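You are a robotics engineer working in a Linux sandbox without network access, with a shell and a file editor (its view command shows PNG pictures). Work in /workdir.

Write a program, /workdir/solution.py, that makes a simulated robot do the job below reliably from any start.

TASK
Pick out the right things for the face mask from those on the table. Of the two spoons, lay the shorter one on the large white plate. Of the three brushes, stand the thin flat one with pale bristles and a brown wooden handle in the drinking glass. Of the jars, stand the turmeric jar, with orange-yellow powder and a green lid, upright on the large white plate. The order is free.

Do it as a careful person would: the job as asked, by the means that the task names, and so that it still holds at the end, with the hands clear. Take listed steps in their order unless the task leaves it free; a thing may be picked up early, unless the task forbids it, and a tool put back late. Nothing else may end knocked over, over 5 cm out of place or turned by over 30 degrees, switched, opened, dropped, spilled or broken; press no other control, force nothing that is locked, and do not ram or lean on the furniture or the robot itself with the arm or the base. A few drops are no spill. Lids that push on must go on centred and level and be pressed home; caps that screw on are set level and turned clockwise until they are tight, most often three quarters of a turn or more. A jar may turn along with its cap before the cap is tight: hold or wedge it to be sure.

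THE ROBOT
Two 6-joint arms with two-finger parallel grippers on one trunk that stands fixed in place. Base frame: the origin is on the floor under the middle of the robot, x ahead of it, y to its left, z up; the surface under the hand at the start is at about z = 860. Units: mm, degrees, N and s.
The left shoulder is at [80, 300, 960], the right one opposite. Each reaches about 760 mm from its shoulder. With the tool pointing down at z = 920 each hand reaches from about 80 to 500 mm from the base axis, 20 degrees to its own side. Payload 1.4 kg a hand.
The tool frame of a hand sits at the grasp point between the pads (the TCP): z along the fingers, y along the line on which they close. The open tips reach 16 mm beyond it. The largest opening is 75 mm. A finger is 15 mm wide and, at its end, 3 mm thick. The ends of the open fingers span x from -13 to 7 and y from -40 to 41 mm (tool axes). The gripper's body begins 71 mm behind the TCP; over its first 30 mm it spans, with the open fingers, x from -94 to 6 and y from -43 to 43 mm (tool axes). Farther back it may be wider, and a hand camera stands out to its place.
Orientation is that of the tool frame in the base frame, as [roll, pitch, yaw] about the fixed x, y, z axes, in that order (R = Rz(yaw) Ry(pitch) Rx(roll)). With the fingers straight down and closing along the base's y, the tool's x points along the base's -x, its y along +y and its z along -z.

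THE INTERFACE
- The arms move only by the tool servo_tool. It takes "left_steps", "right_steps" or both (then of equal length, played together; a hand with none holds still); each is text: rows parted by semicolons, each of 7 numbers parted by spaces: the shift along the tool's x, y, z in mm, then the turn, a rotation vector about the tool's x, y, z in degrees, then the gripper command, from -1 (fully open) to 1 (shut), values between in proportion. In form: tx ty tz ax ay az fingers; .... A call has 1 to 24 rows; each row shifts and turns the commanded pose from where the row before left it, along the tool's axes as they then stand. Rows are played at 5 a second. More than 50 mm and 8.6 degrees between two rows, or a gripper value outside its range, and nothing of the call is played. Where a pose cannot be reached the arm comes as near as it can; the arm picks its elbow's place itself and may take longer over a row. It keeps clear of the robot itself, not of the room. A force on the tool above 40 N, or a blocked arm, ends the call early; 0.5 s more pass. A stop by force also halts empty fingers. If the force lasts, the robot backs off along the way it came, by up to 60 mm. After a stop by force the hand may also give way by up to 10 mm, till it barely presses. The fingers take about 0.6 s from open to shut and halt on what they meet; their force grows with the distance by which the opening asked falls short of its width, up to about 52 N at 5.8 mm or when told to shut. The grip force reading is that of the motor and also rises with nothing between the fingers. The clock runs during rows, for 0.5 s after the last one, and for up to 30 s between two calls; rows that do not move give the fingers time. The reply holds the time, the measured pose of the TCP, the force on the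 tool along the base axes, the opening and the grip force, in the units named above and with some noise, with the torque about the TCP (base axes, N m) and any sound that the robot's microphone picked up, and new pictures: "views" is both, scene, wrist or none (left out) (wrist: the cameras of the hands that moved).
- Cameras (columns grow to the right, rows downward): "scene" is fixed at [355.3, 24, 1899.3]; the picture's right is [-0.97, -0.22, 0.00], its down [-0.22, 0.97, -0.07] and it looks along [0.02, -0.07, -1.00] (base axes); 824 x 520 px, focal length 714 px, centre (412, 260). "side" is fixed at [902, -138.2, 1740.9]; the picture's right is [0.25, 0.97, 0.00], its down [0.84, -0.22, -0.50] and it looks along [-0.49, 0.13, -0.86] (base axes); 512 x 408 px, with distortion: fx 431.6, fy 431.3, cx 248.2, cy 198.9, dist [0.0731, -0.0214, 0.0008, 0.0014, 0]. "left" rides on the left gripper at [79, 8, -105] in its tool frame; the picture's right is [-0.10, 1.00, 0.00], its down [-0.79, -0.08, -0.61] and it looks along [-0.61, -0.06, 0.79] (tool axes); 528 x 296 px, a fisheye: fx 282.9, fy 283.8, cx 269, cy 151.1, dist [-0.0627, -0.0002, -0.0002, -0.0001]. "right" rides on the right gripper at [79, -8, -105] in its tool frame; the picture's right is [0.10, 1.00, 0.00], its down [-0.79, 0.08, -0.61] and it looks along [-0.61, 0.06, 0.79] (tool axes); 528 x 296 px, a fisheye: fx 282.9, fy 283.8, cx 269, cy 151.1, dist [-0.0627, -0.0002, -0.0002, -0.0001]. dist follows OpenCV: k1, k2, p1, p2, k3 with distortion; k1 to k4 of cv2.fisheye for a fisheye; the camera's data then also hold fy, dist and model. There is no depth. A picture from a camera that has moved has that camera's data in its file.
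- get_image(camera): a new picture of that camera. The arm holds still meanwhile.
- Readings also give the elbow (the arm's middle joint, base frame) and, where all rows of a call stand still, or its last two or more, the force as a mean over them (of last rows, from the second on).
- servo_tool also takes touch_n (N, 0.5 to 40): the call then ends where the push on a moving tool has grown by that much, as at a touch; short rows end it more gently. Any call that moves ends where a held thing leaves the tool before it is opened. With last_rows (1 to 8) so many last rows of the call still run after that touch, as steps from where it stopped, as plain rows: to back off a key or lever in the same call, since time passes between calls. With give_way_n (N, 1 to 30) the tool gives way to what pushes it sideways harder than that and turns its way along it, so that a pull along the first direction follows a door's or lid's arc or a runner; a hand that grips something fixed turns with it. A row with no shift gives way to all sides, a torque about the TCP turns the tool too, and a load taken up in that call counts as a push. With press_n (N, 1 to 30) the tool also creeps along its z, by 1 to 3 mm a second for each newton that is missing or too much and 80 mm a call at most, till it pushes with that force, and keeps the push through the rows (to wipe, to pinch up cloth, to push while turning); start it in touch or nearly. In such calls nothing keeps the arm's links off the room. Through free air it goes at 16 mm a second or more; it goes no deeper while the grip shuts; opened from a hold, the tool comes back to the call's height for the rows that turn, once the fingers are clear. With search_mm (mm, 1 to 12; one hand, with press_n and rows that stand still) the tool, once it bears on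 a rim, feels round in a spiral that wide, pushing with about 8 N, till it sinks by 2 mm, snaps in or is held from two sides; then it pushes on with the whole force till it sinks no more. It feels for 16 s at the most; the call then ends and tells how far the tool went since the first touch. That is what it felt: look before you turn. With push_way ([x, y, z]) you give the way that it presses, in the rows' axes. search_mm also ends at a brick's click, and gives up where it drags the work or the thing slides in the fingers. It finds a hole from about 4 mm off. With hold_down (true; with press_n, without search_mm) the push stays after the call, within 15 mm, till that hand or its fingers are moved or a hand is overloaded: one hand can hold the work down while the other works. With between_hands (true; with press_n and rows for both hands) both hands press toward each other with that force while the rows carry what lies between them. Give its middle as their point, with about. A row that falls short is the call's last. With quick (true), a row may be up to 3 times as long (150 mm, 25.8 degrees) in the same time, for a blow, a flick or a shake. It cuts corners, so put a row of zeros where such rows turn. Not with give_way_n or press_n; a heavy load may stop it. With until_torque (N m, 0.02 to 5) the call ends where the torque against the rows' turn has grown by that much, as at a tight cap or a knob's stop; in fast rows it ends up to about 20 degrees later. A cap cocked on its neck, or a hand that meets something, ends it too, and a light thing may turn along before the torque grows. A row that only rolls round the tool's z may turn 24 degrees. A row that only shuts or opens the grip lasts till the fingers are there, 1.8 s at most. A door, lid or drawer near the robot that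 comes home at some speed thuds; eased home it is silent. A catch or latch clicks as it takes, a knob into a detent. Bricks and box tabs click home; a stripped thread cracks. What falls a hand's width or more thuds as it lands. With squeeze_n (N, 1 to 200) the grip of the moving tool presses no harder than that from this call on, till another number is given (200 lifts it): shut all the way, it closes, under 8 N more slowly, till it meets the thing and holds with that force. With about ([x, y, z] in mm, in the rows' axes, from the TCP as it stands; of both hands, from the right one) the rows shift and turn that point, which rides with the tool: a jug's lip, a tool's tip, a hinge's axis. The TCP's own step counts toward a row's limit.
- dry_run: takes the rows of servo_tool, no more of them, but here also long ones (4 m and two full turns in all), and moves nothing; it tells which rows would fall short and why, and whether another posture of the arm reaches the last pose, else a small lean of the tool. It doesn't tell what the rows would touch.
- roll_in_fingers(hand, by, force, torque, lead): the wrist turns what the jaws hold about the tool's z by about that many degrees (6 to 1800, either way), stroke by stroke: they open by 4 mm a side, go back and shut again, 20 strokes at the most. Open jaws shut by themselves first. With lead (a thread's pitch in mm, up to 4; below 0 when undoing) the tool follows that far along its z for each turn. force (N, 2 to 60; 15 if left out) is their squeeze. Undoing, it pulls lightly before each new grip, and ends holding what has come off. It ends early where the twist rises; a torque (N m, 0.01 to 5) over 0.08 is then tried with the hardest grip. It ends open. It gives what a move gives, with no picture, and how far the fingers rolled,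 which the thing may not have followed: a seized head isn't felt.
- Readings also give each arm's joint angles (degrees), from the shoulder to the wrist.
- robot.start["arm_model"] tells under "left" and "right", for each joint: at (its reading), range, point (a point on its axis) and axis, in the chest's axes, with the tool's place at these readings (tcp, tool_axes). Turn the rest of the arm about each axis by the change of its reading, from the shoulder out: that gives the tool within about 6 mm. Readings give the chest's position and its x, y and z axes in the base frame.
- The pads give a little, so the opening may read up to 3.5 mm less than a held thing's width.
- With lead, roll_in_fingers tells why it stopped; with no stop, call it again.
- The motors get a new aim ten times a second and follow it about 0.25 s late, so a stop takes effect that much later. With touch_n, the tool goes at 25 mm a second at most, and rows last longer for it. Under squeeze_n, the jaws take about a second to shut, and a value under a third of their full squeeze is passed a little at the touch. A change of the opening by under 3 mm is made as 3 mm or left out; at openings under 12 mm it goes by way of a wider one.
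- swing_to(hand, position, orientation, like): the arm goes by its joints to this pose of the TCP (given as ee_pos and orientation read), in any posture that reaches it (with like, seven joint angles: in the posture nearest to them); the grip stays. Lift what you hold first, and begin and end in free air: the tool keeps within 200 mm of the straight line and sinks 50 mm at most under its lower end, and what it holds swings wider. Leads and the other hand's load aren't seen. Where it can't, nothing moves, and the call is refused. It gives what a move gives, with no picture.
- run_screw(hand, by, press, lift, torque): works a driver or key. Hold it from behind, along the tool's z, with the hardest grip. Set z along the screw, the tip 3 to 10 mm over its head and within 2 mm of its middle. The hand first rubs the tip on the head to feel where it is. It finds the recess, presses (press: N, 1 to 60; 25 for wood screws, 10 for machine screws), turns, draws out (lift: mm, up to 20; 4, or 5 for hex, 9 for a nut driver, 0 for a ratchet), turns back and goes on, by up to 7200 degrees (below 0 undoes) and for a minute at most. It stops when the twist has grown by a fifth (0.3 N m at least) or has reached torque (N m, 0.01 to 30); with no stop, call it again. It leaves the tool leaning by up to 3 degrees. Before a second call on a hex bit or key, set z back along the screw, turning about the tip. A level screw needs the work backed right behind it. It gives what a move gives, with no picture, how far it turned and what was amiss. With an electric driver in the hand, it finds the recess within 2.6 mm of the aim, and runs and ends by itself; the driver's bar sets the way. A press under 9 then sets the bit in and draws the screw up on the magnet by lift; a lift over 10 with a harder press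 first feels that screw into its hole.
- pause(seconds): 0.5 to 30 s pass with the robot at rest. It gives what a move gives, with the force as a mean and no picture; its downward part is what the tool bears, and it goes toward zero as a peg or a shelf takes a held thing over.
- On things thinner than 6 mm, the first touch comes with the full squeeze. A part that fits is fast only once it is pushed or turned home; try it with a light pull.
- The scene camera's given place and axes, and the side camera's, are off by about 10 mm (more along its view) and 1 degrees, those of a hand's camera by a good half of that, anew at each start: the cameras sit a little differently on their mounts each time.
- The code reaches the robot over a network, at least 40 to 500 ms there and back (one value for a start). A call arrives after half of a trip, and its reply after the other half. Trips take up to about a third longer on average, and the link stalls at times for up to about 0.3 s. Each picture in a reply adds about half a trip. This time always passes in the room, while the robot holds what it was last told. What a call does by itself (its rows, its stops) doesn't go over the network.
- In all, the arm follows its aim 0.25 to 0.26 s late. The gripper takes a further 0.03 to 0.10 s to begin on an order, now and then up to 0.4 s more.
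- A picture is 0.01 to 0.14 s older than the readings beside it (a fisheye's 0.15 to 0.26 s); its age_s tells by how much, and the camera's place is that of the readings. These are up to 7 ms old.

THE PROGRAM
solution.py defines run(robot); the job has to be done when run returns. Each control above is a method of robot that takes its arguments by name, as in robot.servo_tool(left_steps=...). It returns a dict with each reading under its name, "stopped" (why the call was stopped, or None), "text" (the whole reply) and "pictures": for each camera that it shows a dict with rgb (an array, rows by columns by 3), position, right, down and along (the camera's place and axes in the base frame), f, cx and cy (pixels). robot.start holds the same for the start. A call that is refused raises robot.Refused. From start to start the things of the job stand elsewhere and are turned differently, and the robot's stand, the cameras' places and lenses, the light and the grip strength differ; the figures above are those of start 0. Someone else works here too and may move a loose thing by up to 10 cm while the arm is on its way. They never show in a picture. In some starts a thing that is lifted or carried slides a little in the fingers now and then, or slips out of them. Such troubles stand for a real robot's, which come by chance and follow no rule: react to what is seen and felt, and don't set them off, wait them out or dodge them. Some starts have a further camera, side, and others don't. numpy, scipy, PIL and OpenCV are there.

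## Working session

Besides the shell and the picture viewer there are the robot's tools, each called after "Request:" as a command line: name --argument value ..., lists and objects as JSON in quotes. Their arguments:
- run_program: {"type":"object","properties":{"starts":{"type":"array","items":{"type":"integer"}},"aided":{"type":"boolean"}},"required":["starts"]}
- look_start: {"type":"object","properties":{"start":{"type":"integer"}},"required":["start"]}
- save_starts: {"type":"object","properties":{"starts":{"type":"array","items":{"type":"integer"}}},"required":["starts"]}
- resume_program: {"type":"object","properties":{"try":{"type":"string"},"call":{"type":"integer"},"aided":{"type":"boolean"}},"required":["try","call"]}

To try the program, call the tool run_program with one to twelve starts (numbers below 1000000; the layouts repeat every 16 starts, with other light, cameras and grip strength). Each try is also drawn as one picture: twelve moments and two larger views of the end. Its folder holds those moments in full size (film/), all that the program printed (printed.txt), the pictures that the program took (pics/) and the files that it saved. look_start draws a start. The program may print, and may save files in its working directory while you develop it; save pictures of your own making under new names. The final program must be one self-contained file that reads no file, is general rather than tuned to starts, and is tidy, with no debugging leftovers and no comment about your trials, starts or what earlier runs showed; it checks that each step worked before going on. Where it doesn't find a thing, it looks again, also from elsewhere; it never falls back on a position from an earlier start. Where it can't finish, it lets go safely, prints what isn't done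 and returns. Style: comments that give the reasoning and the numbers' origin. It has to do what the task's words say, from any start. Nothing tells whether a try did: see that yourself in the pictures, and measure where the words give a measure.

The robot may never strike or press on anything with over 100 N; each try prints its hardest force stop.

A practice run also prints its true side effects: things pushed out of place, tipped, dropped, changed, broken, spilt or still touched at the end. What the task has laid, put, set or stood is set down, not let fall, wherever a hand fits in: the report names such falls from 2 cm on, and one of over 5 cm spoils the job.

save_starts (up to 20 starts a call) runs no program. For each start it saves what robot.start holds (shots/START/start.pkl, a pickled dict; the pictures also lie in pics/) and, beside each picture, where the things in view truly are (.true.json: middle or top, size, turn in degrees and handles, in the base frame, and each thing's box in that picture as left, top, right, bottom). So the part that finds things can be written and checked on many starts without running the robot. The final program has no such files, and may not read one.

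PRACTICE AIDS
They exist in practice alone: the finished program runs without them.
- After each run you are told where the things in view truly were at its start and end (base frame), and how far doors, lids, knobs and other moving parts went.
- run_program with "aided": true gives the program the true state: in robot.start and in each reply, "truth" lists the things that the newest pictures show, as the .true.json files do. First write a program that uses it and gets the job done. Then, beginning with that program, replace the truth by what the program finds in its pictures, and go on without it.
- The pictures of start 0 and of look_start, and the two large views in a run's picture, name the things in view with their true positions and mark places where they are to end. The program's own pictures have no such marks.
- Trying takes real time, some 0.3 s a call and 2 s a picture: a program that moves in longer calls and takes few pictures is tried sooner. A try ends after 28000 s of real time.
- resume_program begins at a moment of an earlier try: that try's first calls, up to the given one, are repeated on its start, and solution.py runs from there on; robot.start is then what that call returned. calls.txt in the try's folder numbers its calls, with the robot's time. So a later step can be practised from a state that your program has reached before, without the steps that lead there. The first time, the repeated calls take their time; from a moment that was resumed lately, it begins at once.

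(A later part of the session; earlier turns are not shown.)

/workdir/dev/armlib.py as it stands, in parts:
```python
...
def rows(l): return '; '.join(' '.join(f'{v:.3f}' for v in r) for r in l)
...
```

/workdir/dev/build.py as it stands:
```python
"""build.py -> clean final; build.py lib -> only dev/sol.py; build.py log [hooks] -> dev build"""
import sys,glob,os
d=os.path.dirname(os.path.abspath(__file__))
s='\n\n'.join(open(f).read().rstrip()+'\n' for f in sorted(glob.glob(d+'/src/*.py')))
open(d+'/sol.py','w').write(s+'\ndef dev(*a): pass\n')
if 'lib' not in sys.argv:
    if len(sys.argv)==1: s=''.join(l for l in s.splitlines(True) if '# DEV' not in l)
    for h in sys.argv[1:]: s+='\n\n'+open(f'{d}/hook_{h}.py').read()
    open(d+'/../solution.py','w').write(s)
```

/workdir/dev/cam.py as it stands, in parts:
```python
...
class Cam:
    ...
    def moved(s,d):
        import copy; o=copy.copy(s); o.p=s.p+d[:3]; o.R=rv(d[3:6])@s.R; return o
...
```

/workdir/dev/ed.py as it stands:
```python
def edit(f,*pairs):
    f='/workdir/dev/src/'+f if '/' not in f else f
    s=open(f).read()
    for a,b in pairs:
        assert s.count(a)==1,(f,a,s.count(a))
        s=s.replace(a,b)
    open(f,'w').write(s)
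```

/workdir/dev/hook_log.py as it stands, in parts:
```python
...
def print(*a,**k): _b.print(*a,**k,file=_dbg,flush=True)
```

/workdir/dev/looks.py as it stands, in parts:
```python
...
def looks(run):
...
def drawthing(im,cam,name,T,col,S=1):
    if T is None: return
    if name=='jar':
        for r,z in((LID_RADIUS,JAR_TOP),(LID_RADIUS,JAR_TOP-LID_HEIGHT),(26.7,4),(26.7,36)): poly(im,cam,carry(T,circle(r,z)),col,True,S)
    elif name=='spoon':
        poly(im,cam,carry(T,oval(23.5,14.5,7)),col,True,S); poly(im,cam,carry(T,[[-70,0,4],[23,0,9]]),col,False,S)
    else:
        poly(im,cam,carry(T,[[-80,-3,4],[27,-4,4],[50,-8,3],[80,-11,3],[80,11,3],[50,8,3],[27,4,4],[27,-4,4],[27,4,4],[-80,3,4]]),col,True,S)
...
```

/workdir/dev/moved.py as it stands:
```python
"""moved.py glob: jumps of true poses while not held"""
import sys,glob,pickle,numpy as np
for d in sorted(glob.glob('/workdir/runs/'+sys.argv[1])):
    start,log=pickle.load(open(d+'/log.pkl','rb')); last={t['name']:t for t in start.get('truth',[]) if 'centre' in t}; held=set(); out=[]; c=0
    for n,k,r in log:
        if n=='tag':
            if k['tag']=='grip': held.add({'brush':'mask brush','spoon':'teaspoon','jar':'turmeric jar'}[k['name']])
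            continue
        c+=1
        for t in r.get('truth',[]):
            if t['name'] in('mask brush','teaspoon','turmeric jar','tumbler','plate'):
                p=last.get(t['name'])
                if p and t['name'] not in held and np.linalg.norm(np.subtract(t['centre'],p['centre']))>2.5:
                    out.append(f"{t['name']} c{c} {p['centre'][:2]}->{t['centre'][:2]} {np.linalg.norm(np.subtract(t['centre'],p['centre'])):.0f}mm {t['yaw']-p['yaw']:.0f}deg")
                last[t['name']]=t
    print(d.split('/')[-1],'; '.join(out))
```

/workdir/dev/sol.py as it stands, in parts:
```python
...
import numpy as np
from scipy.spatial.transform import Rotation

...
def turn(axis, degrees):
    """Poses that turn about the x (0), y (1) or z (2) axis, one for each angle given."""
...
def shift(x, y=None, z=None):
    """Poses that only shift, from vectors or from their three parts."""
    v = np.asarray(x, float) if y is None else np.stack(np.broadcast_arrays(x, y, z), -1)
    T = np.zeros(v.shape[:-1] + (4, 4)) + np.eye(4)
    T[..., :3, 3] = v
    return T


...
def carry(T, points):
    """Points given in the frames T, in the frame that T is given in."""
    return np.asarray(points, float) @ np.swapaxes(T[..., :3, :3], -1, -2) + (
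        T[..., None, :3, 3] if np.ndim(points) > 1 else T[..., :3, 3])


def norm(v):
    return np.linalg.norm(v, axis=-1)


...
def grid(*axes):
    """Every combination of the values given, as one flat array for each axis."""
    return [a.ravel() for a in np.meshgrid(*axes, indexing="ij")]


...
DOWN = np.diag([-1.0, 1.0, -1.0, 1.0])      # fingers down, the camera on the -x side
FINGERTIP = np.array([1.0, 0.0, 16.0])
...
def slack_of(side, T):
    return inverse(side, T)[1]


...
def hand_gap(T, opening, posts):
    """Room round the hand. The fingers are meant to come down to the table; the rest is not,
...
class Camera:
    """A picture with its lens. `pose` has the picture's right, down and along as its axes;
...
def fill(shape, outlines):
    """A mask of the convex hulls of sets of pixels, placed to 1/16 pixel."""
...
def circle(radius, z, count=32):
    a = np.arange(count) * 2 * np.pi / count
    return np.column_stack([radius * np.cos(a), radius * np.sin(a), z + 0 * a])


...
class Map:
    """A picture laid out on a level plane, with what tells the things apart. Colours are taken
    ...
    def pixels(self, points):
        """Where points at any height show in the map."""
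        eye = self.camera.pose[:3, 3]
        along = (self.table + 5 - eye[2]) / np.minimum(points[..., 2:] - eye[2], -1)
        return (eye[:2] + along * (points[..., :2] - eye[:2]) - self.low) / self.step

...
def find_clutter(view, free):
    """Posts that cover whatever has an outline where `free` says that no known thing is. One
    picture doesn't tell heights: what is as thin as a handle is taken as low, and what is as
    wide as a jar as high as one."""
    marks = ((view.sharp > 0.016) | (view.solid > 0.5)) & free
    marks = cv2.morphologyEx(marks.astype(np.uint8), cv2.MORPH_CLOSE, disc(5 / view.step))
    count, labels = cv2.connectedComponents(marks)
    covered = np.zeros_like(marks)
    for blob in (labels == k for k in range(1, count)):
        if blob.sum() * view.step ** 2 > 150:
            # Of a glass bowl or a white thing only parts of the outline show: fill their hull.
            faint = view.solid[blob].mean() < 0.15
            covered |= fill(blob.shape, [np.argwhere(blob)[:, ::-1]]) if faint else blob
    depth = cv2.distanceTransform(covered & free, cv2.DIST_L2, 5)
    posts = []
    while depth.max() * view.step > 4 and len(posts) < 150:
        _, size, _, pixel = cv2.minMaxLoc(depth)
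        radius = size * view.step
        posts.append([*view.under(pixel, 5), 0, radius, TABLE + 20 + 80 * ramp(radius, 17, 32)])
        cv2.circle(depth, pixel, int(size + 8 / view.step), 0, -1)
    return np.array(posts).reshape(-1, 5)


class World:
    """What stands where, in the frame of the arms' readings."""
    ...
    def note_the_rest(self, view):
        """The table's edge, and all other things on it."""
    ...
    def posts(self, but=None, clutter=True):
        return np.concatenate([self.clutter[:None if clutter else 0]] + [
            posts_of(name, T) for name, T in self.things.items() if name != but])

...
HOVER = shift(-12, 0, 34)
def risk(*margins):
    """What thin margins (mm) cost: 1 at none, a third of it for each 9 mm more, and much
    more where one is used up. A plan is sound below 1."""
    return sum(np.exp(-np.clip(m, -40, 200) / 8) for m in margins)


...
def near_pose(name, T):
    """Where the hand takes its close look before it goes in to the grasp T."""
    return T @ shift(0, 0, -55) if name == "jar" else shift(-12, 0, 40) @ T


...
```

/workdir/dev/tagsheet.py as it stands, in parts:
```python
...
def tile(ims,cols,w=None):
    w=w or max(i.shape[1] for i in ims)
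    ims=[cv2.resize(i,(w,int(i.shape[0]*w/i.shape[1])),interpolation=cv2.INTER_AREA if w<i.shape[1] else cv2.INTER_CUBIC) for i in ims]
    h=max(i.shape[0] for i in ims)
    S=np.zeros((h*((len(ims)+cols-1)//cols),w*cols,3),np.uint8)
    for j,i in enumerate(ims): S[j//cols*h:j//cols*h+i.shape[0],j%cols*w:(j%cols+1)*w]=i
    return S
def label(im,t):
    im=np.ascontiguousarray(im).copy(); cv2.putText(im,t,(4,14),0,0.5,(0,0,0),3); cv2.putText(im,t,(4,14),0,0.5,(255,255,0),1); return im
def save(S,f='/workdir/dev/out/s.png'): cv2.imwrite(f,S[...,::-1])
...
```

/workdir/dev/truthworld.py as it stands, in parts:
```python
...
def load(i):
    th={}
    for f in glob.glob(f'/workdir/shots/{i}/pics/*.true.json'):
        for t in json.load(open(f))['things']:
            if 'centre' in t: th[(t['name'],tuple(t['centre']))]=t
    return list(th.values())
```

```bash
cd /workdir; cat > dev/calls.py <<'EOF'
"""calls.py RUN a b : calls numbered as in dbg.txt"""
import sys,pickle,numpy as np
np.set_printoptions(suppress=True,precision=1)
start,log=pickle.load(open(f'/workdir/runs/{sys.argv[1]}/log.pkl','rb')); a,b=int(sys.argv[2]),int(sys.argv[3]); c=0
want=sys.argv[4] if len(sys.argv)>4 else None
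for n,k,r in log:
    if n=='tag':
        if a<=c<=b: print('   TAG',k['tag'],k['name'])
        continue
    c+=1
    if not a<=c<=b: continue
    tr=' '.join(f"T{t['centre']} y{t['yaw']:.0f} t{t['tilt']}" for t in r.get('truth',[]) if want and want in t['name'])
    if n!='servo_tool': print(c,n,k,tr); continue
    s='left' if 'left_steps' in k else 'right'; rows=np.array([[float(v) for v in x.split()] for x in k[s+'_steps'].split(';')])
    print(c,s[0],f"t{r['t']:.1f} n{len(rows)} d{rows[:,:3].sum(0)} g{rows[-1,6]:.2f} pos{np.array(r[s+'_ee_pos'])} F{np.array(r[s+'_ft_force'])} op {r[s+'_opening']} {r[s+'_gripper_force']}",(r['stopped'] or '')[:50],tr)
EOF
python3 dev/calls.py 013_start10 17 23 teasp; python3 dev/calls.py 013_start12 35 41 teasp;  python3 dev/calls.py 013_start19 25 31 teasp; head -22 runs/013_start19/dbg.txt | grep -v note | cut -c1-150
```

```text
17 l t29.6 n2 d[ 1.7 -0.1  3.1] g-0.12 pos[426.9 102.4 879. ] F[ 1.2 -1.1  4.9] op 42.0 0.0  T[432.0, 97.0, 867.0] y121 t0
18 l t30.8 n2 d[ 1.7 -0.1  3.1] g-0.12 pos[426.9 102.4 878.8] F[ 1.4 -0.7  6. ] op 42.0 0.8  T[432.0, 97.0, 867.0] y121 t0
19 get_image {'camera': 'left'} T[432.0, 97.0, 867.0] y121 t0
   TAG locate spoon
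   TAG off spoon
20 l t36.4 n7 d[0. 0. 0.] g1.00 pos[421.6  99.8 877.9] F[-3.1  0.4  4. ] op 5.5 12.4  T[428.0, 95.0, 867.0] y117 t13
   TAG grip spoon
21 l t39.0 n6 d[-11.6 -13.4 -39. ] g1.00 pos[412.  103.  904.2] F[-0.4  0.7  0.3] op 0.0 25.3 stopped in row 6 (left hand): the held thing left  T[425.0, 98.0, 867.0] y117 t18
   TAG setback spoon
22 l t41.4 n8 d[-12.8  -0.8 -72.1] g1.00 pos[401.  119.2 967.9] F[ 0.9 -0.3 -2.2] op 0.0 25.1  T[425.0, 98.0, 867.0] y117 t18
23 l t45.7 n18 d[ 149.2  316.1 -147.3] g1.00 pos[ 257.4  516.  1042.2] F[-2.2 -2.  -3.5] op 0.0 25.4  T[425.0, 98.0, 867.0] y117 t18
35 l t66.2 n2 d[ 0.7 -0.   3.4] g-0.12 pos[417.6 258.4 876.9] F[1.1 0.1 4.8] op 42.1 0.1  T[417.0, 256.0, 867.0] y122 t18
36 l t67.3 n2 d[ 0.7 -0.   3.4] g-0.12 pos[417.7 258.5 876.6] F[ 2.3 -1.4  7.6] op 42.1 0.1  T[417.0, 256.0, 867.0] y122 t18
37 get_image {'camera': 'left'} T[417.0, 256.0, 867.0] y122 t18
   TAG locate spoon
   TAG off spoon
38 l t73.2 n7 d[0. 0. 0.] g1.00 pos[415.9 257.2 876.4] F[-3.3 -1.4  6.8] op 5.7 11.4  T[416.0, 255.0, 867.0] y122 t11
   TAG grip spoon
39 l t75.2 n6 d[ -3.4 -10.9 -45.2] g1.00 pos[403.1 258.  904. ] F[ 1.6  0.4 -0.1] op 0.0 34.3 stopped in row 6 (left hand): the held thing left  T[403.0, 251.0, 867.0] y119 t13
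   TAG setback spoon
40 l t77.5 n8 d[ -5.9   0.6 -74.4] g1.00 pos[396.8 264.6 971.5] F[ 0.  -0.4 -1.8] op 0.0 34.3  T[403.0, 251.0, 867.0] y119 t13
41 l t81.9 n18 d[148.5 201.3 -95. ] g1.00 pos[ 259.3  518.8 1041.9] F[2.3 1.5 1.4] op 0.0 34.8  T[403.0, 251.0, 867.0] y119 t13
25 l t37.4 n2 d[1.5 0.  3.2] g-0.12 pos[490.   55.2 877.4] F[ 7.2 -2.9  7.6] op 42.0 0.1  T[504.0, 28.0, 867.0] y110 t18
26 get_image {'camera': 'left'} T[504.0, 28.0, 867.0] y110 t18
   TAG locate spoon
   TAG off spoon
27 l t42.9 n7 d[0. 0. 0.] g1.00 pos[487.8  53.3 876.4] F[-2.   1.8  2.9] op 5.7 12.4  T[497.0, 31.0, 867.0] y107 t2
   TAG grip spoon
28 l t44.8 n6 d[-11.8 -11.9 -40.8] g1.00 pos[474.3  56.  896.4] F[ 3.1 -1.3 -1.2] op 5.7 12.5  T[484.0, 35.0, 886.0] y107 t1
29 l t46.5 n3 d[-5.8 -0.  -9.7] g1.00 pos[475.5  53.4 909.6] F[ 0.   0.3 -1.5] op 0.0 29.4 stopped in row 3 (left hand): the held thing left  T[486.0, 35.0, 867.0] y108 t0
   TAG setback spoon
30 l t48.7 n8 d[-10.5  -0.2 -73.1] g1.00 pos[470.5  68.3 977.2] F[-4.   1.1 -5.7] op 0.0 29.9  T[486.0, 35.0, 867.0] y108 t0
31 l t53.4 n20 d[ 295.6  308.  -172.8] g1.00 pos[ 256.4  514.7 1042.3] F[-1.9 -2.3 -2.8] op 0.0 30.3  T[486.0, 35.0, 867.0] y108 t0
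  5 t10 survey p[683. 111.] g[ 613. -169.] j[ 455. -173.] s[468.  89.] b[ 510. -266.]
  5 t10 plan spoon left cost 0.32 lean 20 direct
  7 t16 locate spoon q0.81 [465.2  85.  860. ] y114 d[-2.7 -4.3  0. ] TRUE [473.  76. 867.] y111 t0
 10 t20 locate spoon q0.33 [508.   50.3 860. ] y128 d[ 42.9 -34.9   0. ] TRUE [504.  28. 867.] y110 t18
 13 t23 locate spoon q0.97 [497.4  39.4 860. ] y111 d[  8.2 -39.9   0. ] TRUE [504.  28. 867.] y110 t18
 15 t25 locate spoon q0.98 [497.2  35.3 860. ] y110 d[ 11.4 -24.7   0. ] TRUE [504.  28. 867.] y110 t18
 26 t37 locate spoon q0.93 [498.   41.8 862.1] y110 d[ 6.4 -8.2  2.1] TRUE [504.  28. 867.] y110 t18
 26 t37 off spoon [2.9 3.2 0. ]
 27 t43 grip spoon 5.7 F12.4 offset [ 28.3 -41.1]
 29 t46 setback spoon stopped in row 3 (left hand): the held thing left the tool; the commanded pose is now the measured one at [475.5  53.4 909.6] op
 32 t53 survey p[712.  71.] g[ 640. -210.] j[ 484. -214.] s[509.   6.] b[ 538. -307.]
 32 t53 plan spoon left cost 0.60 lean 35 direct
```

```bash
cd /workdir/dev; cat > t4.py <<'EOF'
from looks import *
ims=[]
for spec in sys.argv[1:]:
    run,a,b=spec.split(':')
    for k,cam,tr in looks(run):
        if int(a)<=k['call']<=int(b):
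            name=k['name']; im=np.ascontiguousarray(cam.rgb.astype(np.uint8))
            drawthing(im,cam,name,k['world']['things'][name],(0,0,255)); drawthing(im,cam,name,k['T'],(255,0,0))
            ims.append(label(im,f"{run[-7:]} {k['call']} q{k['x']:.2f}"))
save(tile(ims,3,528))
EOF
python3 t4.py 013_start12:0:38 013_start13:105:118 013_start19:0:26
```

```text
(no output)
```

View /workdir/dev/out/s.png

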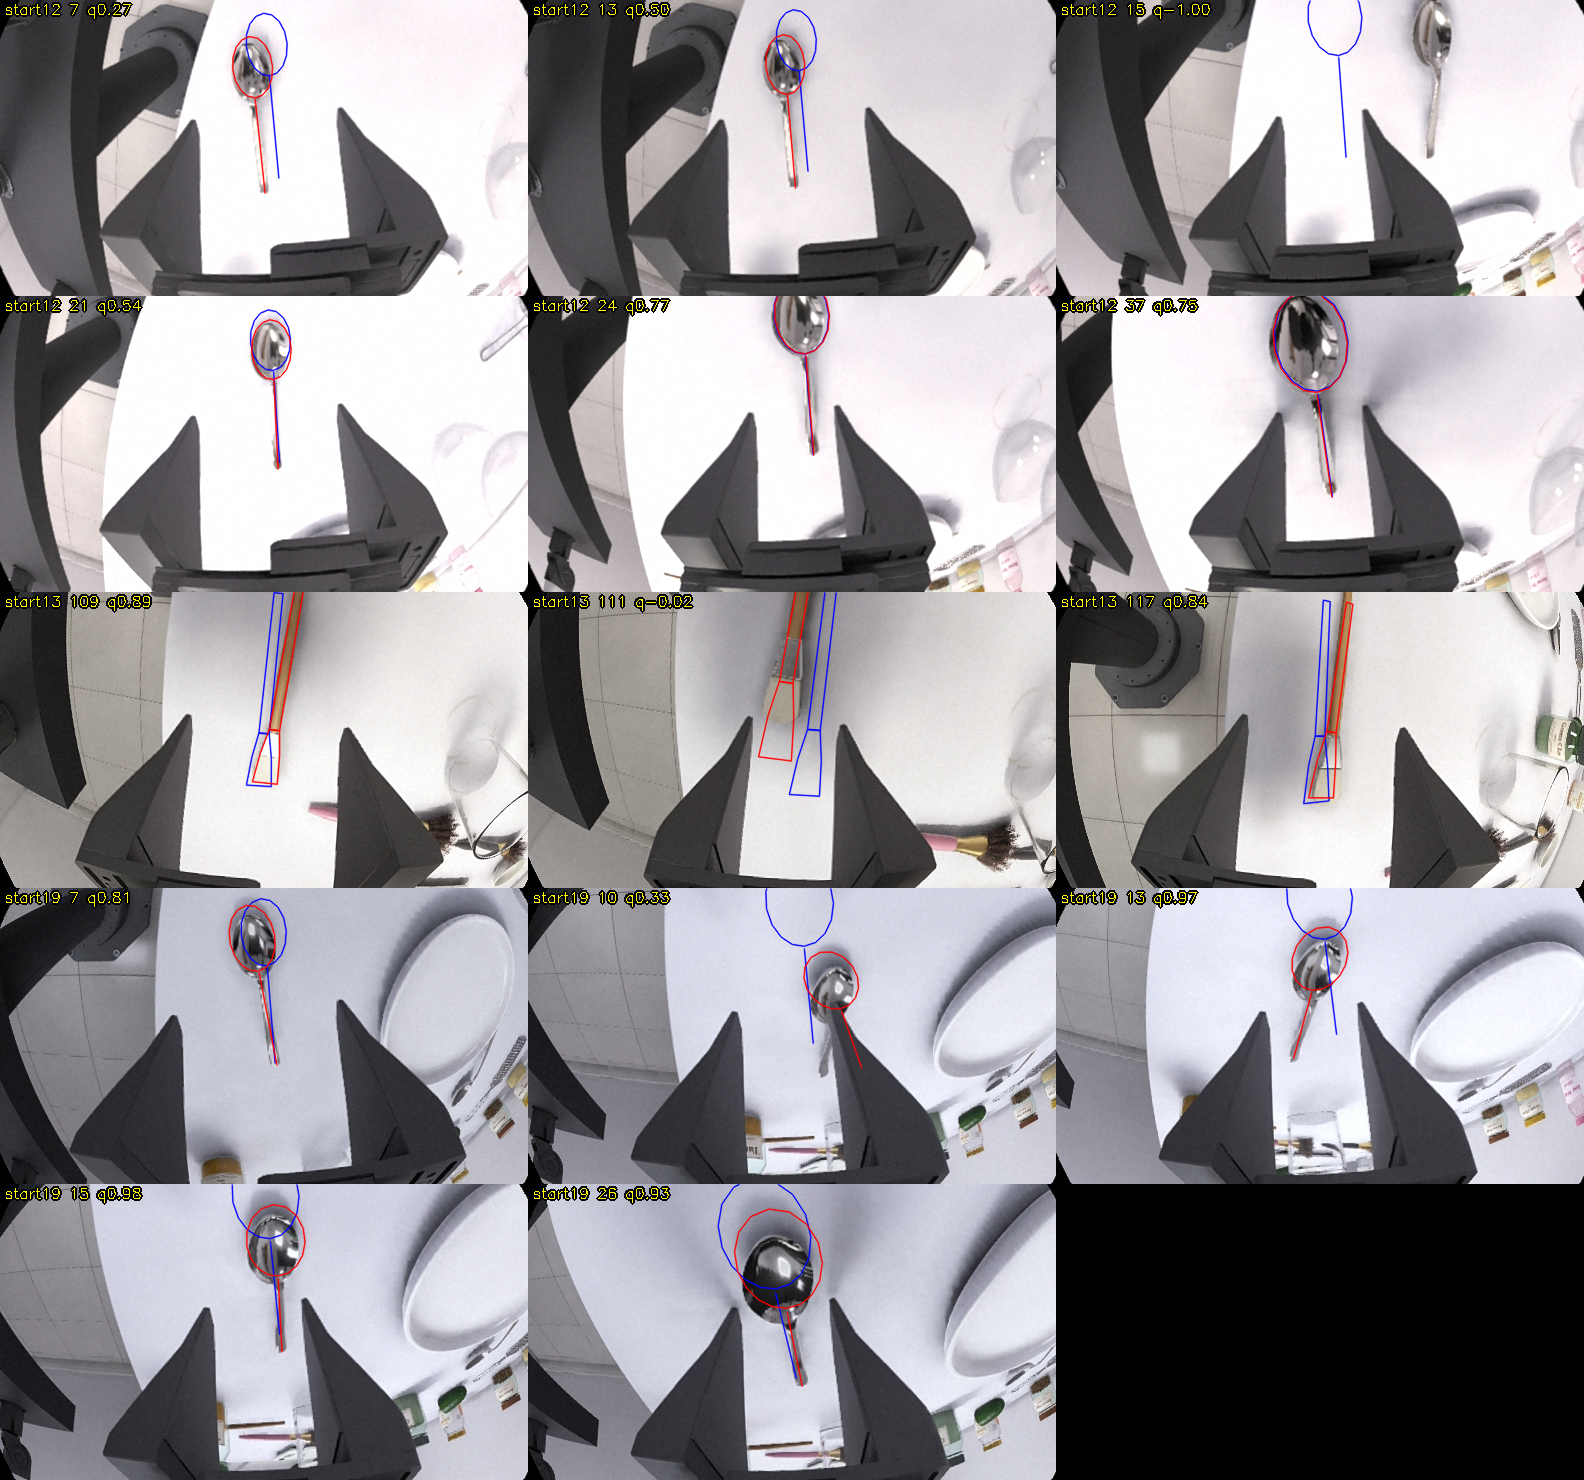

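```bash
cd /workdir; cp solution.py dev/out/solution_013.py; cat > solution.py <<'EOF'
import numpy as np
def run(robot):
    for i in range(14):
        r=robot.servo_tool(left_steps="-1.5 -1.6 -4.5 0 0 0 1",squeeze_n=12)
        t=[x for x in robot.get_image(camera='left').get('truth',[]) if x['name']=='teaspoon'] if i%3==2 else []
        print(i,r['t'],r['left_ee_pos'][2],r['left_opening'],r['left_gripper_force'],r['stopped'],[(x['centre'],x['tilt']) for x in t])
        if r['stopped']: break
EOF
sed -n 18,23p runs/013_start10/calls.txt | cut -c1-200
```

```text
18 30.8 s servo_tool
19 31.0 s get_image
20 36.4 s servo_tool
21 39.0 s servo_tool
22 41.4 s servo_tool
23 45.7 s servo_tool
```

Request:
resume_program --try "013_start10" --call 20 --aided true

```text
start 10: the program ran to its end; ended at 52 s after 18 calls; force stops 0; side effects: teaspoon is still touched; picture: runs/014_start10/film.png
truly, at the start (base frame, mm): mask brush middle [459.0, -315.0, 864.0], turned 49.0 degrees; tumbler middle [588.0, -220.0, 906.0], turned 114.0 degrees; turmeric jar middle [440.0, -102.0, 906.0], turned 87.0 degrees; plate middle [651.0, -4.0, 871.0], turned 8.0 degrees; teaspoon middle [432.0, 97.0, 867.0], turned 121.0 degrees; small glass bowl middle [740.0, 200.0, 884.0], turned -90.0 degrees; tea strainer middle [730.0, 400.0, 884.0], turned 75.0 degrees; makeup brush middle [620.0, -450.0, 876.0], turned 0.0 degrees; lid middle [440.0, -102.0, 949.0], turned 87.0 degrees; sponge middle [730.0, 570.0, 876.0]
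truly, at the end (base frame, mm): mask brush middle [459.0, -315.0, 864.0], turned 49.0 degrees; tumbler middle [588.0, -220.0, 906.0], turned 114.0 degrees; turmeric jar middle [440.0, -102.0, 906.0], turned 87.0 degrees; plate middle [651.0, -4.0, 871.0], turned 8.0 degrees; teaspoon middle [410.0, 96.0, 913.0], turned 117.0 degrees; lid middle [440.0, -102.0, 949.0], turned 87.0 degrees; small glass bowl middle [740.0, 200.0, 884.0], turned -90.0 degrees; makeup brush middle [620.0, -450.0, 876.0], turned 0.0 degrees
0 37.3 878.2 5.5 12.6 None []
1 38.3 878.5 5.3 12.4 None []
2 39.2 879.0 5.3 12.4 None [([429.0, 97.0, 867.0], 14)]
3 40.6 881.2 5.3 13.0 None []
4 42.1 885.4 5.5 9.1 None []
5 43.1 888.7 5.5 9.2 None [([422.0, 101.0, 876.0], 15)]
6 44.4 893.6 5.5 9.3 None []
7 45.3 898.6 5.5 10.1 None []
8 46.3 902.5 5.5 9.8 None [([418.0, 99.0, 890.0], 15)]
9 47.6 907.6 5.5 9.6 None []
10 48.6 912.3 5.5 9.1 None []
11 49.5 917.0 5.5 9.2 None [([412.0, 98.0, 904.0], 15)]
12 50.8 922.0 5.5 9.4 None []
13 51.8 925.9 5.5 9.6 None []
```

```bash
cd /workdir; python3 - <<'EOF'
import pickle
s,log=pickle.load(open('runs/013_start10/log.pkl','rb'))
k=[e for e in log if e[0]!='tag'][20][1]; print(k)
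rows=k['left_steps'].split('; ')
open('solution.py','w').write(f'''
def run(robot):
    rows={rows!r}
    for part in (rows[:3],rows[3:4],rows[4:5],rows[5:],["0 0 0 0 0 0 1"],["0 0 -10 0 0 0 1"],["0 0 0 0 0 0 1"]):
        r=robot.servo_tool(left_steps="; ".join(part),squeeze_n=12)
        print(r['t'],r['left_ee_pos'][2],r['left_opening'],r['left_gripper_force'],r['stopped'])
''')
EOF
```

```text
{'left_steps': '-1.092 -1.248 -3.740 0.121 -0.067 -0.025 1.000; -2.077 -2.379 -7.079 0.231 -0.127 -0.048 1.000; -2.613 -3.013 -8.830 0.287 -0.159 -0.059 1.000; -2.635 -3.059 -8.808 0.288 -0.159 -0.059 1.000; -2.124 -2.485 -7.028 0.230 -0.128 -0.048 1.000; -1.069 -1.257 -3.507 0.115 -0.063 -0.024 1.000', 'squeeze_n': 12.0}
```

Request:
resume_program --try "013_start10" --call 20 --aided true

```text
start 10: the program ran to its end; ended at 44 s after 7 calls; force stops 0; side effects: teaspoon is still touched; picture: runs/015_start10/film.png
truly, at the start (base frame, mm): mask brush middle [459.0, -315.0, 864.0], turned 49.0 degrees; tumbler middle [588.0, -220.0, 906.0], turned 114.0 degrees; turmeric jar middle [440.0, -102.0, 906.0], turned 87.0 degrees; plate middle [651.0, -4.0, 871.0], turned 8.0 degrees; teaspoon middle [432.0, 97.0, 867.0], turned 121.0 degrees; small glass bowl middle [740.0, 200.0, 884.0], turned -90.0 degrees; tea strainer middle [730.0, 400.0, 884.0], turned 75.0 degrees; makeup brush middle [620.0, -450.0, 876.0], turned 0.0 degrees; lid middle [440.0, -102.0, 949.0], turned 87.0 degrees; sponge middle [730.0, 570.0, 876.0]
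truly, at the end (base frame, mm): mask brush middle [459.0, -315.0, 864.0], turned 49.0 degrees; tumbler middle [588.0, -220.0, 906.0], turned 114.0 degrees; turmeric jar middle [440.0, -102.0, 906.0], turned 87.0 degrees; plate middle [651.0, -4.0, 871.0], turned 8.0 degrees; teaspoon middle [414.0, 102.0, 899.0], turned 117.0 degrees; lid middle [440.0, -102.0, 949.0], turned 87.0 degrees; small glass bowl middle [740.0, 200.0, 884.0], turned -90.0 degrees; makeup brush middle [620.0, -450.0, 876.0], turned 0.0 degrees
37.7 881.5 5.3 12.1 None
38.7 890.6 5.3 11.7 None
39.6 897.3 5.3 12.4 None
40.6 901.2 5.3 12.4 None
41.5 901.3 5.3 12.5 None
42.5 911.0 5.3 12.3 None
43.4 911.0 5.3 12.2 None
```

```bash
cd /workdir; python3 - <<'EOF'
import pickle
s,log=pickle.load(open('runs/013_start10/log.pkl','rb'))
k=[e for e in log if e[0]!='tag'][20][1]
open('solution.py','w').write(f'''
import time
def run(robot):
    time.sleep(0.6)
    for rows in ({k['left_steps']!r},"0 0 0 0 0 0 1"):
        r=robot.servo_tool(left_steps=rows,squeeze_n=12)
        print(r['t'],r['left_ee_pos'][2],r['left_opening'],r['left_gripper_force'],r['stopped'])
''')
EOF
```

```text
(no output)
```

Request:
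resume_program --try "013_start10" --call 20

```text
start 10: the program ran to its end; ended at 40 s after 2 calls; force stops 0; side effects: teaspoon is still touched; picture: runs/016_start10/film.png
truly, at the start (base frame, mm): mask brush middle [459.0, -315.0, 864.0], turned 49.0 degrees; tumbler middle [588.0, -220.0, 906.0], turned 114.0 degrees; turmeric jar middle [440.0, -102.0, 906.0], turned 87.0 degrees; plate middle [651.0, -4.0, 871.0], turned 8.0 degrees; teaspoon middle [432.0, 97.0, 867.0], turned 121.0 degrees; small glass bowl middle [740.0, 200.0, 884.0], turned -90.0 degrees; tea strainer middle [730.0, 400.0, 884.0], turned 75.0 degrees; makeup brush middle [620.0, -450.0, 876.0], turned 0.0 degrees; lid middle [440.0, -102.0, 949.0], turned 87.0 degrees; sponge middle [730.0, 570.0, 876.0]
truly, at the end (base frame, mm): mask brush middle [459.0, -315.0, 864.0], turned 49.0 degrees; tumbler middle [588.0, -220.0, 906.0], turned 114.0 degrees; turmeric jar middle [440.0, -102.0, 906.0], turned 87.0 degrees; plate middle [651.0, -4.0, 871.0], turned 8.0 degrees; teaspoon middle [418.0, 101.0, 889.0], turned 117.0 degrees; lid middle [440.0, -102.0, 949.0], turned 87.0 degrees; small glass bowl middle [740.0, 200.0, 884.0], turned -90.0 degrees; makeup brush middle [620.0, -450.0, 876.0], turned 0.0 degrees
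38.9 900.9 5.3 12.1 None
39.9 901.1 5.3 12.3 None
```

```bash
cd /workdir; cat > dev/spoons.py <<'EOF'
import sys,glob,pickle,numpy as np
for d in sorted(glob.glob('/workdir/runs/'+sys.argv[1])):
    start,log=pickle.load(open(d+'/log.pkl','rb')); c=0; on=False; line=''
    for j,(n,k,r) in enumerate(log):
        if n=='tag':
            if k['tag']=='off' and k['name']=='spoon': off=k['x']
            if k['tag']=='plan' and k['name']=='spoon': plan=k['x']
            if k['tag']=='grip' and k['name']=='spoon':
                P=k['pose']; on=True; r=log[j-1][2]; s=k['side']; t0=r['t']
                t=[x for x in r.get('truth',[]) if x['name']=='teaspoon']
                line=f"{d[-11:]} lean{np.degrees(np.arccos(-P[2,2])):.0f} off{off[:2].round()} op{r[s+'_opening']} F{r[s+'_gripper_force']} t{t and t[0]['tilt']} |"; m=0
            if on and k['tag'] in('down','setback'): print(line,k['tag']); on=False
            continue
        if on and n=='servo_tool' and m<4:
            t=[x for x in r.get('truth',[]) if x['name']=='teaspoon']; m+=1
            line+=f" {r['t']-t0:.1f}s {r[s+'_opening']}/{r[s+'_gripper_force']:.0f}/t{t and t[0]['tilt']}"
EOF
python3 dev/spoons.py '01[123]*'
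```

```text
/011_start0 lean4 off[2. 1.] op5.6 F11.1 t9 | 2.0s 5.6/11/t9 3.6s 5.6/11/t9 8.6s 5.6/11/t39 10.0s 5.6/11/t39 down
/011_start1 lean37 off[ 0. -0.] op5.0 F12.6 t22 | 2.1s 5.0/13/t22 3.8s 5.0/13/t22 8.8s 5.0/13/t22 10.4s 5.0/13/t21 down
/011_start2 lean36 off[-0.  2.] op5.1 F13.0 t13 | 1.8s 5.1/13/t14 3.1s 5.1/14/t14 8.3s 5.1/13/t56 9.6s 5.1/13/t56 down
/012_start3 lean31 off[-1.  3.] op5.4 F10.3 t11 | 2.1s 5.4/10/t10 3.5s 5.4/10/t10 8.5s 5.4/11/t32 9.9s 5.4/10/t32 down
/012_start4 lean25 off[ 1. -2.] op5.4 F12.5 t18 | 2.2s 5.4/12/t18 3.9s 5.4/12/t18 7.9s 5.4/12/t65 9.5s 5.4/12/t65 down
/012_start5 lean5 off[ 5. -2.] op5.5 F13.8 t17 | 1.9s 5.5/14/t18 3.3s 5.5/14/t18 8.8s 5.5/14/t23 11.2s 5.5/14/t29 down
/012_start6 lean11 off[ 4. -4.] op5.2 F14.0 t17 | 1.9s 5.2/14/t17 3.4s 5.2/14/t17 8.0s 5.2/13/t29 9.3s 5.2/13/t29 down
/012_start7 lean10 off[2. 1.] op5.4 F13.8 t2 | 1.8s 5.4/14/t2 3.1s 5.4/14/t2 7.0s 5.4/14/t45 8.2s 5.4/14/t45 down
/012_start8 lean25 off[-2. -0.] op5.0 F14.4 t15 | 2.2s 5.0/14/t14 4.0s 5.0/15/t14 7.8s 5.0/14/t60 9.3s 5.0/15/t60 down
/012_start9 lean36 off[ 0. -2.] op5.9 F10.7 t18 | 1.9s 5.9/11/t18 3.3s 5.9/11/t18 7.6s 5.8/10/t26 8.8s 5.8/10/t26 down
013_start10 lean26 off[-3.  1.] op5.5 F12.4 t13 | 2.6s 0.0/25/t18 setback
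013_start10 lean31 off[-3.  0.] op5.5 F12.7 t13 | 2.0s 5.5/13/t13 3.5s 5.5/13/t13 7.1s 5.5/12/t58 8.5s 5.5/13/t58 down
013_start11 lean5 off[7. 1.] op5.1 F13.2 t13 | 1.8s 5.0/13/t13 3.0s 5.0/13/t13 8.4s 5.0/13/t21 10.4s 5.0/12/t19 down
013_start12 lean11 off[-0. -1.] op5.7 F11.4 t11 | 2.0s 0.0/34/t13 setback
013_start12 lean11 off[-0.  1.] op5.7 F11.0 t13 | 1.9s 5.7/11/t12 3.5s 5.7/12/t12 8.1s 5.7/12/t56 9.3s 5.7/12/t55 down
013_start13 lean31 off[4. 2.] op5.3 F11.0 t0 | 2.0s 5.3/10/t1 3.4s 5.3/11/t1 9.0s 5.3/11/t43 10.3s 5.3/11/t43 down
013_start14 lean10 off[1. 3.] op5.6 F11.0 t3 | 2.0s 5.6/11/t4 3.5s 5.6/10/t4 6.7s 5.6/11/t41 8.0s 5.6/11/t41 down
013_start15 lean35 off[ 6. -1.] op5.3 F13.3 t15 | 2.1s 5.3/13/t16 3.6s 5.3/13/t16 7.9s 5.3/14/t28 9.4s 5.3/14/t28 down
013_start16 lean11 off[0. 5.] op5.5 F11.5 t13 | 1.9s 5.7/11/t13 3.1s 5.7/12/t13 7.6s 5.7/11/t31 8.9s 5.7/11/t31 down
013_start17 lean37 off[1. 0.] op5.2 F12.3 t20 | 1.9s 5.0/12/t20 3.5s 5.0/12/t20 8.3s 5.0/12/t24 9.7s 5.0/12/t23 down
013_start19 lean21 off[3. 3.] op5.7 F12.4 t2 | 1.9s 5.7/12/t1 3.6s 0.0/29/t0 setback
013_start19 lean36 off[-2.  4.] op5.5 F13.7 t13 | 1.9s 5.5/14/t12 3.1s 5.5/14/t12 7.6s 5.5/14/t35 8.9s 5.5/14/t35 down
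013_start23 lean31 off[3. 1.] op5.3 F12.2 t21 | 1.8s 5.3/12/t23 3.3s 5.3/11/t22 7.3s 5.3/12/t6 9.4s 5.3/12/t6 down
```

```bash
cd /workdir/dev; python3 build.py log dev
cat > t5.py <<'EOF'
from sol import *; import pickle,sys
np.set_printoptions(suppress=True,precision=1)
start,log=pickle.load(open('/workdir/runs/012_start7/log.pkl','rb'))
k=[k for n,k,r in log if n=='tag' and k['tag']=='plan'][-1]
w=World(0); vars(w).update(k['world']); name='brush'; T=w.things[name]; posts=w.posts(but=name)
print(w.clutter[norm(w.clutter[:,:2]-T[:2,3])<150])
at,yaw,lean,cant,skew=grid([10,-15,-40,-65],[0.,180],np.arange(-15,56,5.),np.arange(-24,25,8.),[-30,-15,0,15,30.])
G=shift(at,0,0)@turn(2,yaw+skew)@turn(0,cant)@turn(1,-lean)@DOWN@shift(-FINGERTIP)
for side in ('right',):
    P=T@G; near=near_pose(name,P)
    sl=np.minimum.reduce([slack_of(side,X) for X in(P,near,HOVER@P)])
    for op in(42,26):
        gap=np.minimum(hand_gap(P,op,posts),hand_gap(near,op,posts))
        r=risk(sl,gap)+0.06*(lean/35)**2+0.1*(cant/16)**2+0.1*(skew/30)**2
        for i in np.argsort(r)[:8]: print(op,at[i],yaw[i],lean[i],cant[i],skew[i],sl[i].round(),gap[i].round(),r[i].round(2))
EOF
python3 t5.py
```

```text
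[[ 629.  -201.5    0.    28.2  939.6]
 [ 593.  -200.     0.    18.6  888.5]
 [ 789.5 -231.5    0.    18.   885.3]
 [ 737.   -56.     0.    18.   885.3]
 [ 560.  -198.5    0.    17.4  882.1]
 [ 755.  -231.5    0.    16.5  880. ]
 [ 534.5 -198.5    0.    15.3  880. ]
 [ 648.5 -233.     0.     9.9  880. ]
 [ 729.5  -81.5    0.     7.5  880. ]
 [ 731.  -240.5    0.     6.   880. ]
 [ 749.  -111.5    0.     5.4  880. ]
 [ 767.  -114.5    0.     4.8  880. ]
 [ 738.5 -102.5    0.     4.8  880. ]
 [ 791.   -90.5    0.     4.5  880. ]
 [ 779.  -110.     0.     4.2  880. ]]
42 -65 0.0 40.0 0.0 15.0 32.0 23.0 0.18
42 -65 0.0 40.0 8.0 0.0 32.0 23.0 0.18
42 -65 0.0 40.0 8.0 15.0 54.0 19.0 0.22
42 -65 0.0 35.0 8.0 0.0 21.0 22.0 0.22
42 -65 0.0 35.0 16.0 -15.0 30.0 27.0 0.24
42 -65 0.0 40.0 16.0 0.0 61.0 21.0 0.25
42 -65 0.0 40.0 -8.0 30.0 37.0 23.0 0.27
42 -65 0.0 35.0 16.0 0.0 50.0 17.0 0.28
26 -65 0.0 40.0 0.0 15.0 32.0 23.0 0.18
26 -65 0.0 40.0 8.0 0.0 32.0 23.0 0.18
26 -65 0.0 40.0 8.0 15.0 54.0 22.0 0.19
26 -65 0.0 35.0 8.0 0.0 21.0 23.0 0.21
26 -65 0.0 35.0 16.0 -15.0 30.0 27.0 0.24
26 -65 0.0 40.0 16.0 0.0 61.0 21.0 0.25
26 -65 0.0 40.0 0.0 30.0 51.0 21.0 0.25
26 -65 0.0 35.0 8.0 15.0 37.0 15.0 0.27
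```

```bash
cd /workdir/dev; cat > surveys.py <<'EOF'
from sol import *; import pickle,sys,glob,copy
from tagsheet import tile,label,save
np.set_printoptions(suppress=True,precision=1)
import sol; sol.print=lambda *a:None
def surveys(pattern):
    """(run, call, world, Map, truth, next plan name)"""
    for d in sorted(glob.glob('/workdir/runs/'+pattern)):
        start,log=pickle.load(open(d+'/log.pkl','rb')); truth={}; poses={}
        for t in start.get('truth',[]):
            if 'centre' in t: truth[(t['name'],)+((tuple(t['centre']),) if t['name'] in('lid','makeup brush') else ())]=t
        for j,(n,k,r) in enumerate(log):
            for t in r.get('truth',[]):
                if 'centre' in t: truth[(t['name'],)+((tuple(t['centre']),) if t['name'] in('lid','makeup brush') else ())]=t
            if n=='get_image' and k['camera']=='scene': pic=r['pictures']['scene']
            if n=='tag' and k['tag']=='survey':
                w=World(0); vars(w).update(k['world'])
                nxt=log[j+1][1]['name'] if j+1<len(log) and log[j+1][0]=='tag' else None
                def M(pic=pic,off=k['offset']):
                    c=Camera(pic); c.pose=shift(off)@c.pose
                    return Map(c,(200,-620),(900,620),1.5)
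                yield d.split('/')[-1],k['call'],w,M,dict(truth),nxt
def drawworld(M,w):
    im=M.rgb.clip(0,255).astype(np.uint8).copy()
    for col,P in (((255,0,0),w.posts(clutter=False)),((0,0,255),w.clutter)):
        for x,y,ring,half,top in P:
            p=M.pixels(np.array([x,y,865.])); cv2.circle(im,(int(p[0]),int(p[1])),int((ring+half)/M.step),col if top<910 or col[0] else (0,200,0),1)
    a,b=M.pixels(carry(w.edge,[[0,-600,0],[0,600,0]])).astype(int); cv2.line(im,tuple(a),tuple(b),(255,128,0),1)
    return np.ascontiguousarray(np.rot90(im))
if __name__=='__main__':
    ims=[]
    for run,call,w,M,truth,nxt in surveys(sys.argv[1]):
        if call>8: continue
        M=M(); w.note_the_rest(M); line=run
        for key,t in truth.items():
            if key[0] in('green clay jar','makeup brush','small glass bowl','spoon','kitchen scale','cucumber half'):
                c=np.array(t['centre'][:2])+([55,0] if key[0]=='makeup brush' else 0); near=w.clutter[norm(w.clutter[:,:2]-c)<50]
                if len(near): b=near[near[:,3].argmax()]; line+=f" | {key[0][:7]} r{b[3]:.0f} h{b[4]-860:.0f}"+(f" e{norm(b[:2]-c):.0f}" if 'jar' in key[0] else '')
        print(line); ims.append(label(drawworld(M,w),run))
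    save(tile(ims[:12],3,640))
EOF
python3 - <<'EOF'
from ed import edit
edit('20_vision.py',("""            faint = view.solid[blob].mean() < 0.15
            covered |= fill(blob.shape, [np.argwhere(blob)[:, ::-1]]) if faint else blob
""","""            faint = view.solid[blob].mean() < 0.15
            covered |= fill(blob.shape, [np.argwhere(blob)[:, ::-1]]) if faint else binary_fill_holes(blob)
"""))
edit('00_head.py',("from scipy.spatial","from scipy.ndimage import binary_fill_holes\nfrom scipy.spatial"))
EOF
python3 build.py lib; python3 surveys.py '01[123]*'
```

```text
011_start0 | makeup  r31 h92 | small g r41 h100 | green c r37 h100 e7 | spoon r17 h20
011_start1 | makeup  r29 h83 | small g r39 h100
011_start2 | makeup  r21 h40 | small g r46 h100 | green c r39 h100 e34
012_start3 | small g r38 h100 | makeup  r29 h86
012_start4 | small g r44 h100 | green c r25 h64 e9
012_start5 | makeup  r27 h73 | small g r39 h100 | makeup  r19 h33 | green c r34 h100 e6
012_start6 | makeup  r31 h97 | green c r36 h100 e27 | small g r23 h54 | makeup  r31 h96 | spoon r15 h20 | cucumbe r31 h92
012_start7 | makeup  r32 h99 | makeup  r31 h96 | green c r36 h100 e18
012_start8 | makeup  r29 h86 | small g r42 h100 | green c r39 h100 e42
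012_start9 | makeup  r29 h84 | small g r11 h20 | green c r37 h100 e28
013_start10 | small g r44 h100 | makeup  r31 h92
013_start11 | makeup  r29 h84 | small g r44 h100 | spoon r27 h75 | makeup  r30 h88 | green c r36 h100 e27
013_start12 | small g r41 h100 | makeup  r29 h86
013_start13 | makeup  r21 h41 | small g r39 h100 | green c r28 h81 e7 | makeup  r25 h64
013_start14 | makeup  r30 h88 | small g r44 h100 | green c r11 h20 e45 | makeup  r18 h25
013_start15 | makeup  r30 h89 | small g r45 h100 | green c r36 h100 e12
013_start16 | makeup  r30 h88 | small g r19 h28 | green c r37 h100 e19 | makeup  r30 h88 | spoon r10 h20
013_start17 | makeup  r31 h96 | small g r23 h52
013_start19 | makeup  r30 h88
013_start23 | makeup  r28 h81 | small g r43 h100 | makeup  r29 h86 | green c r34 h100 e30
```

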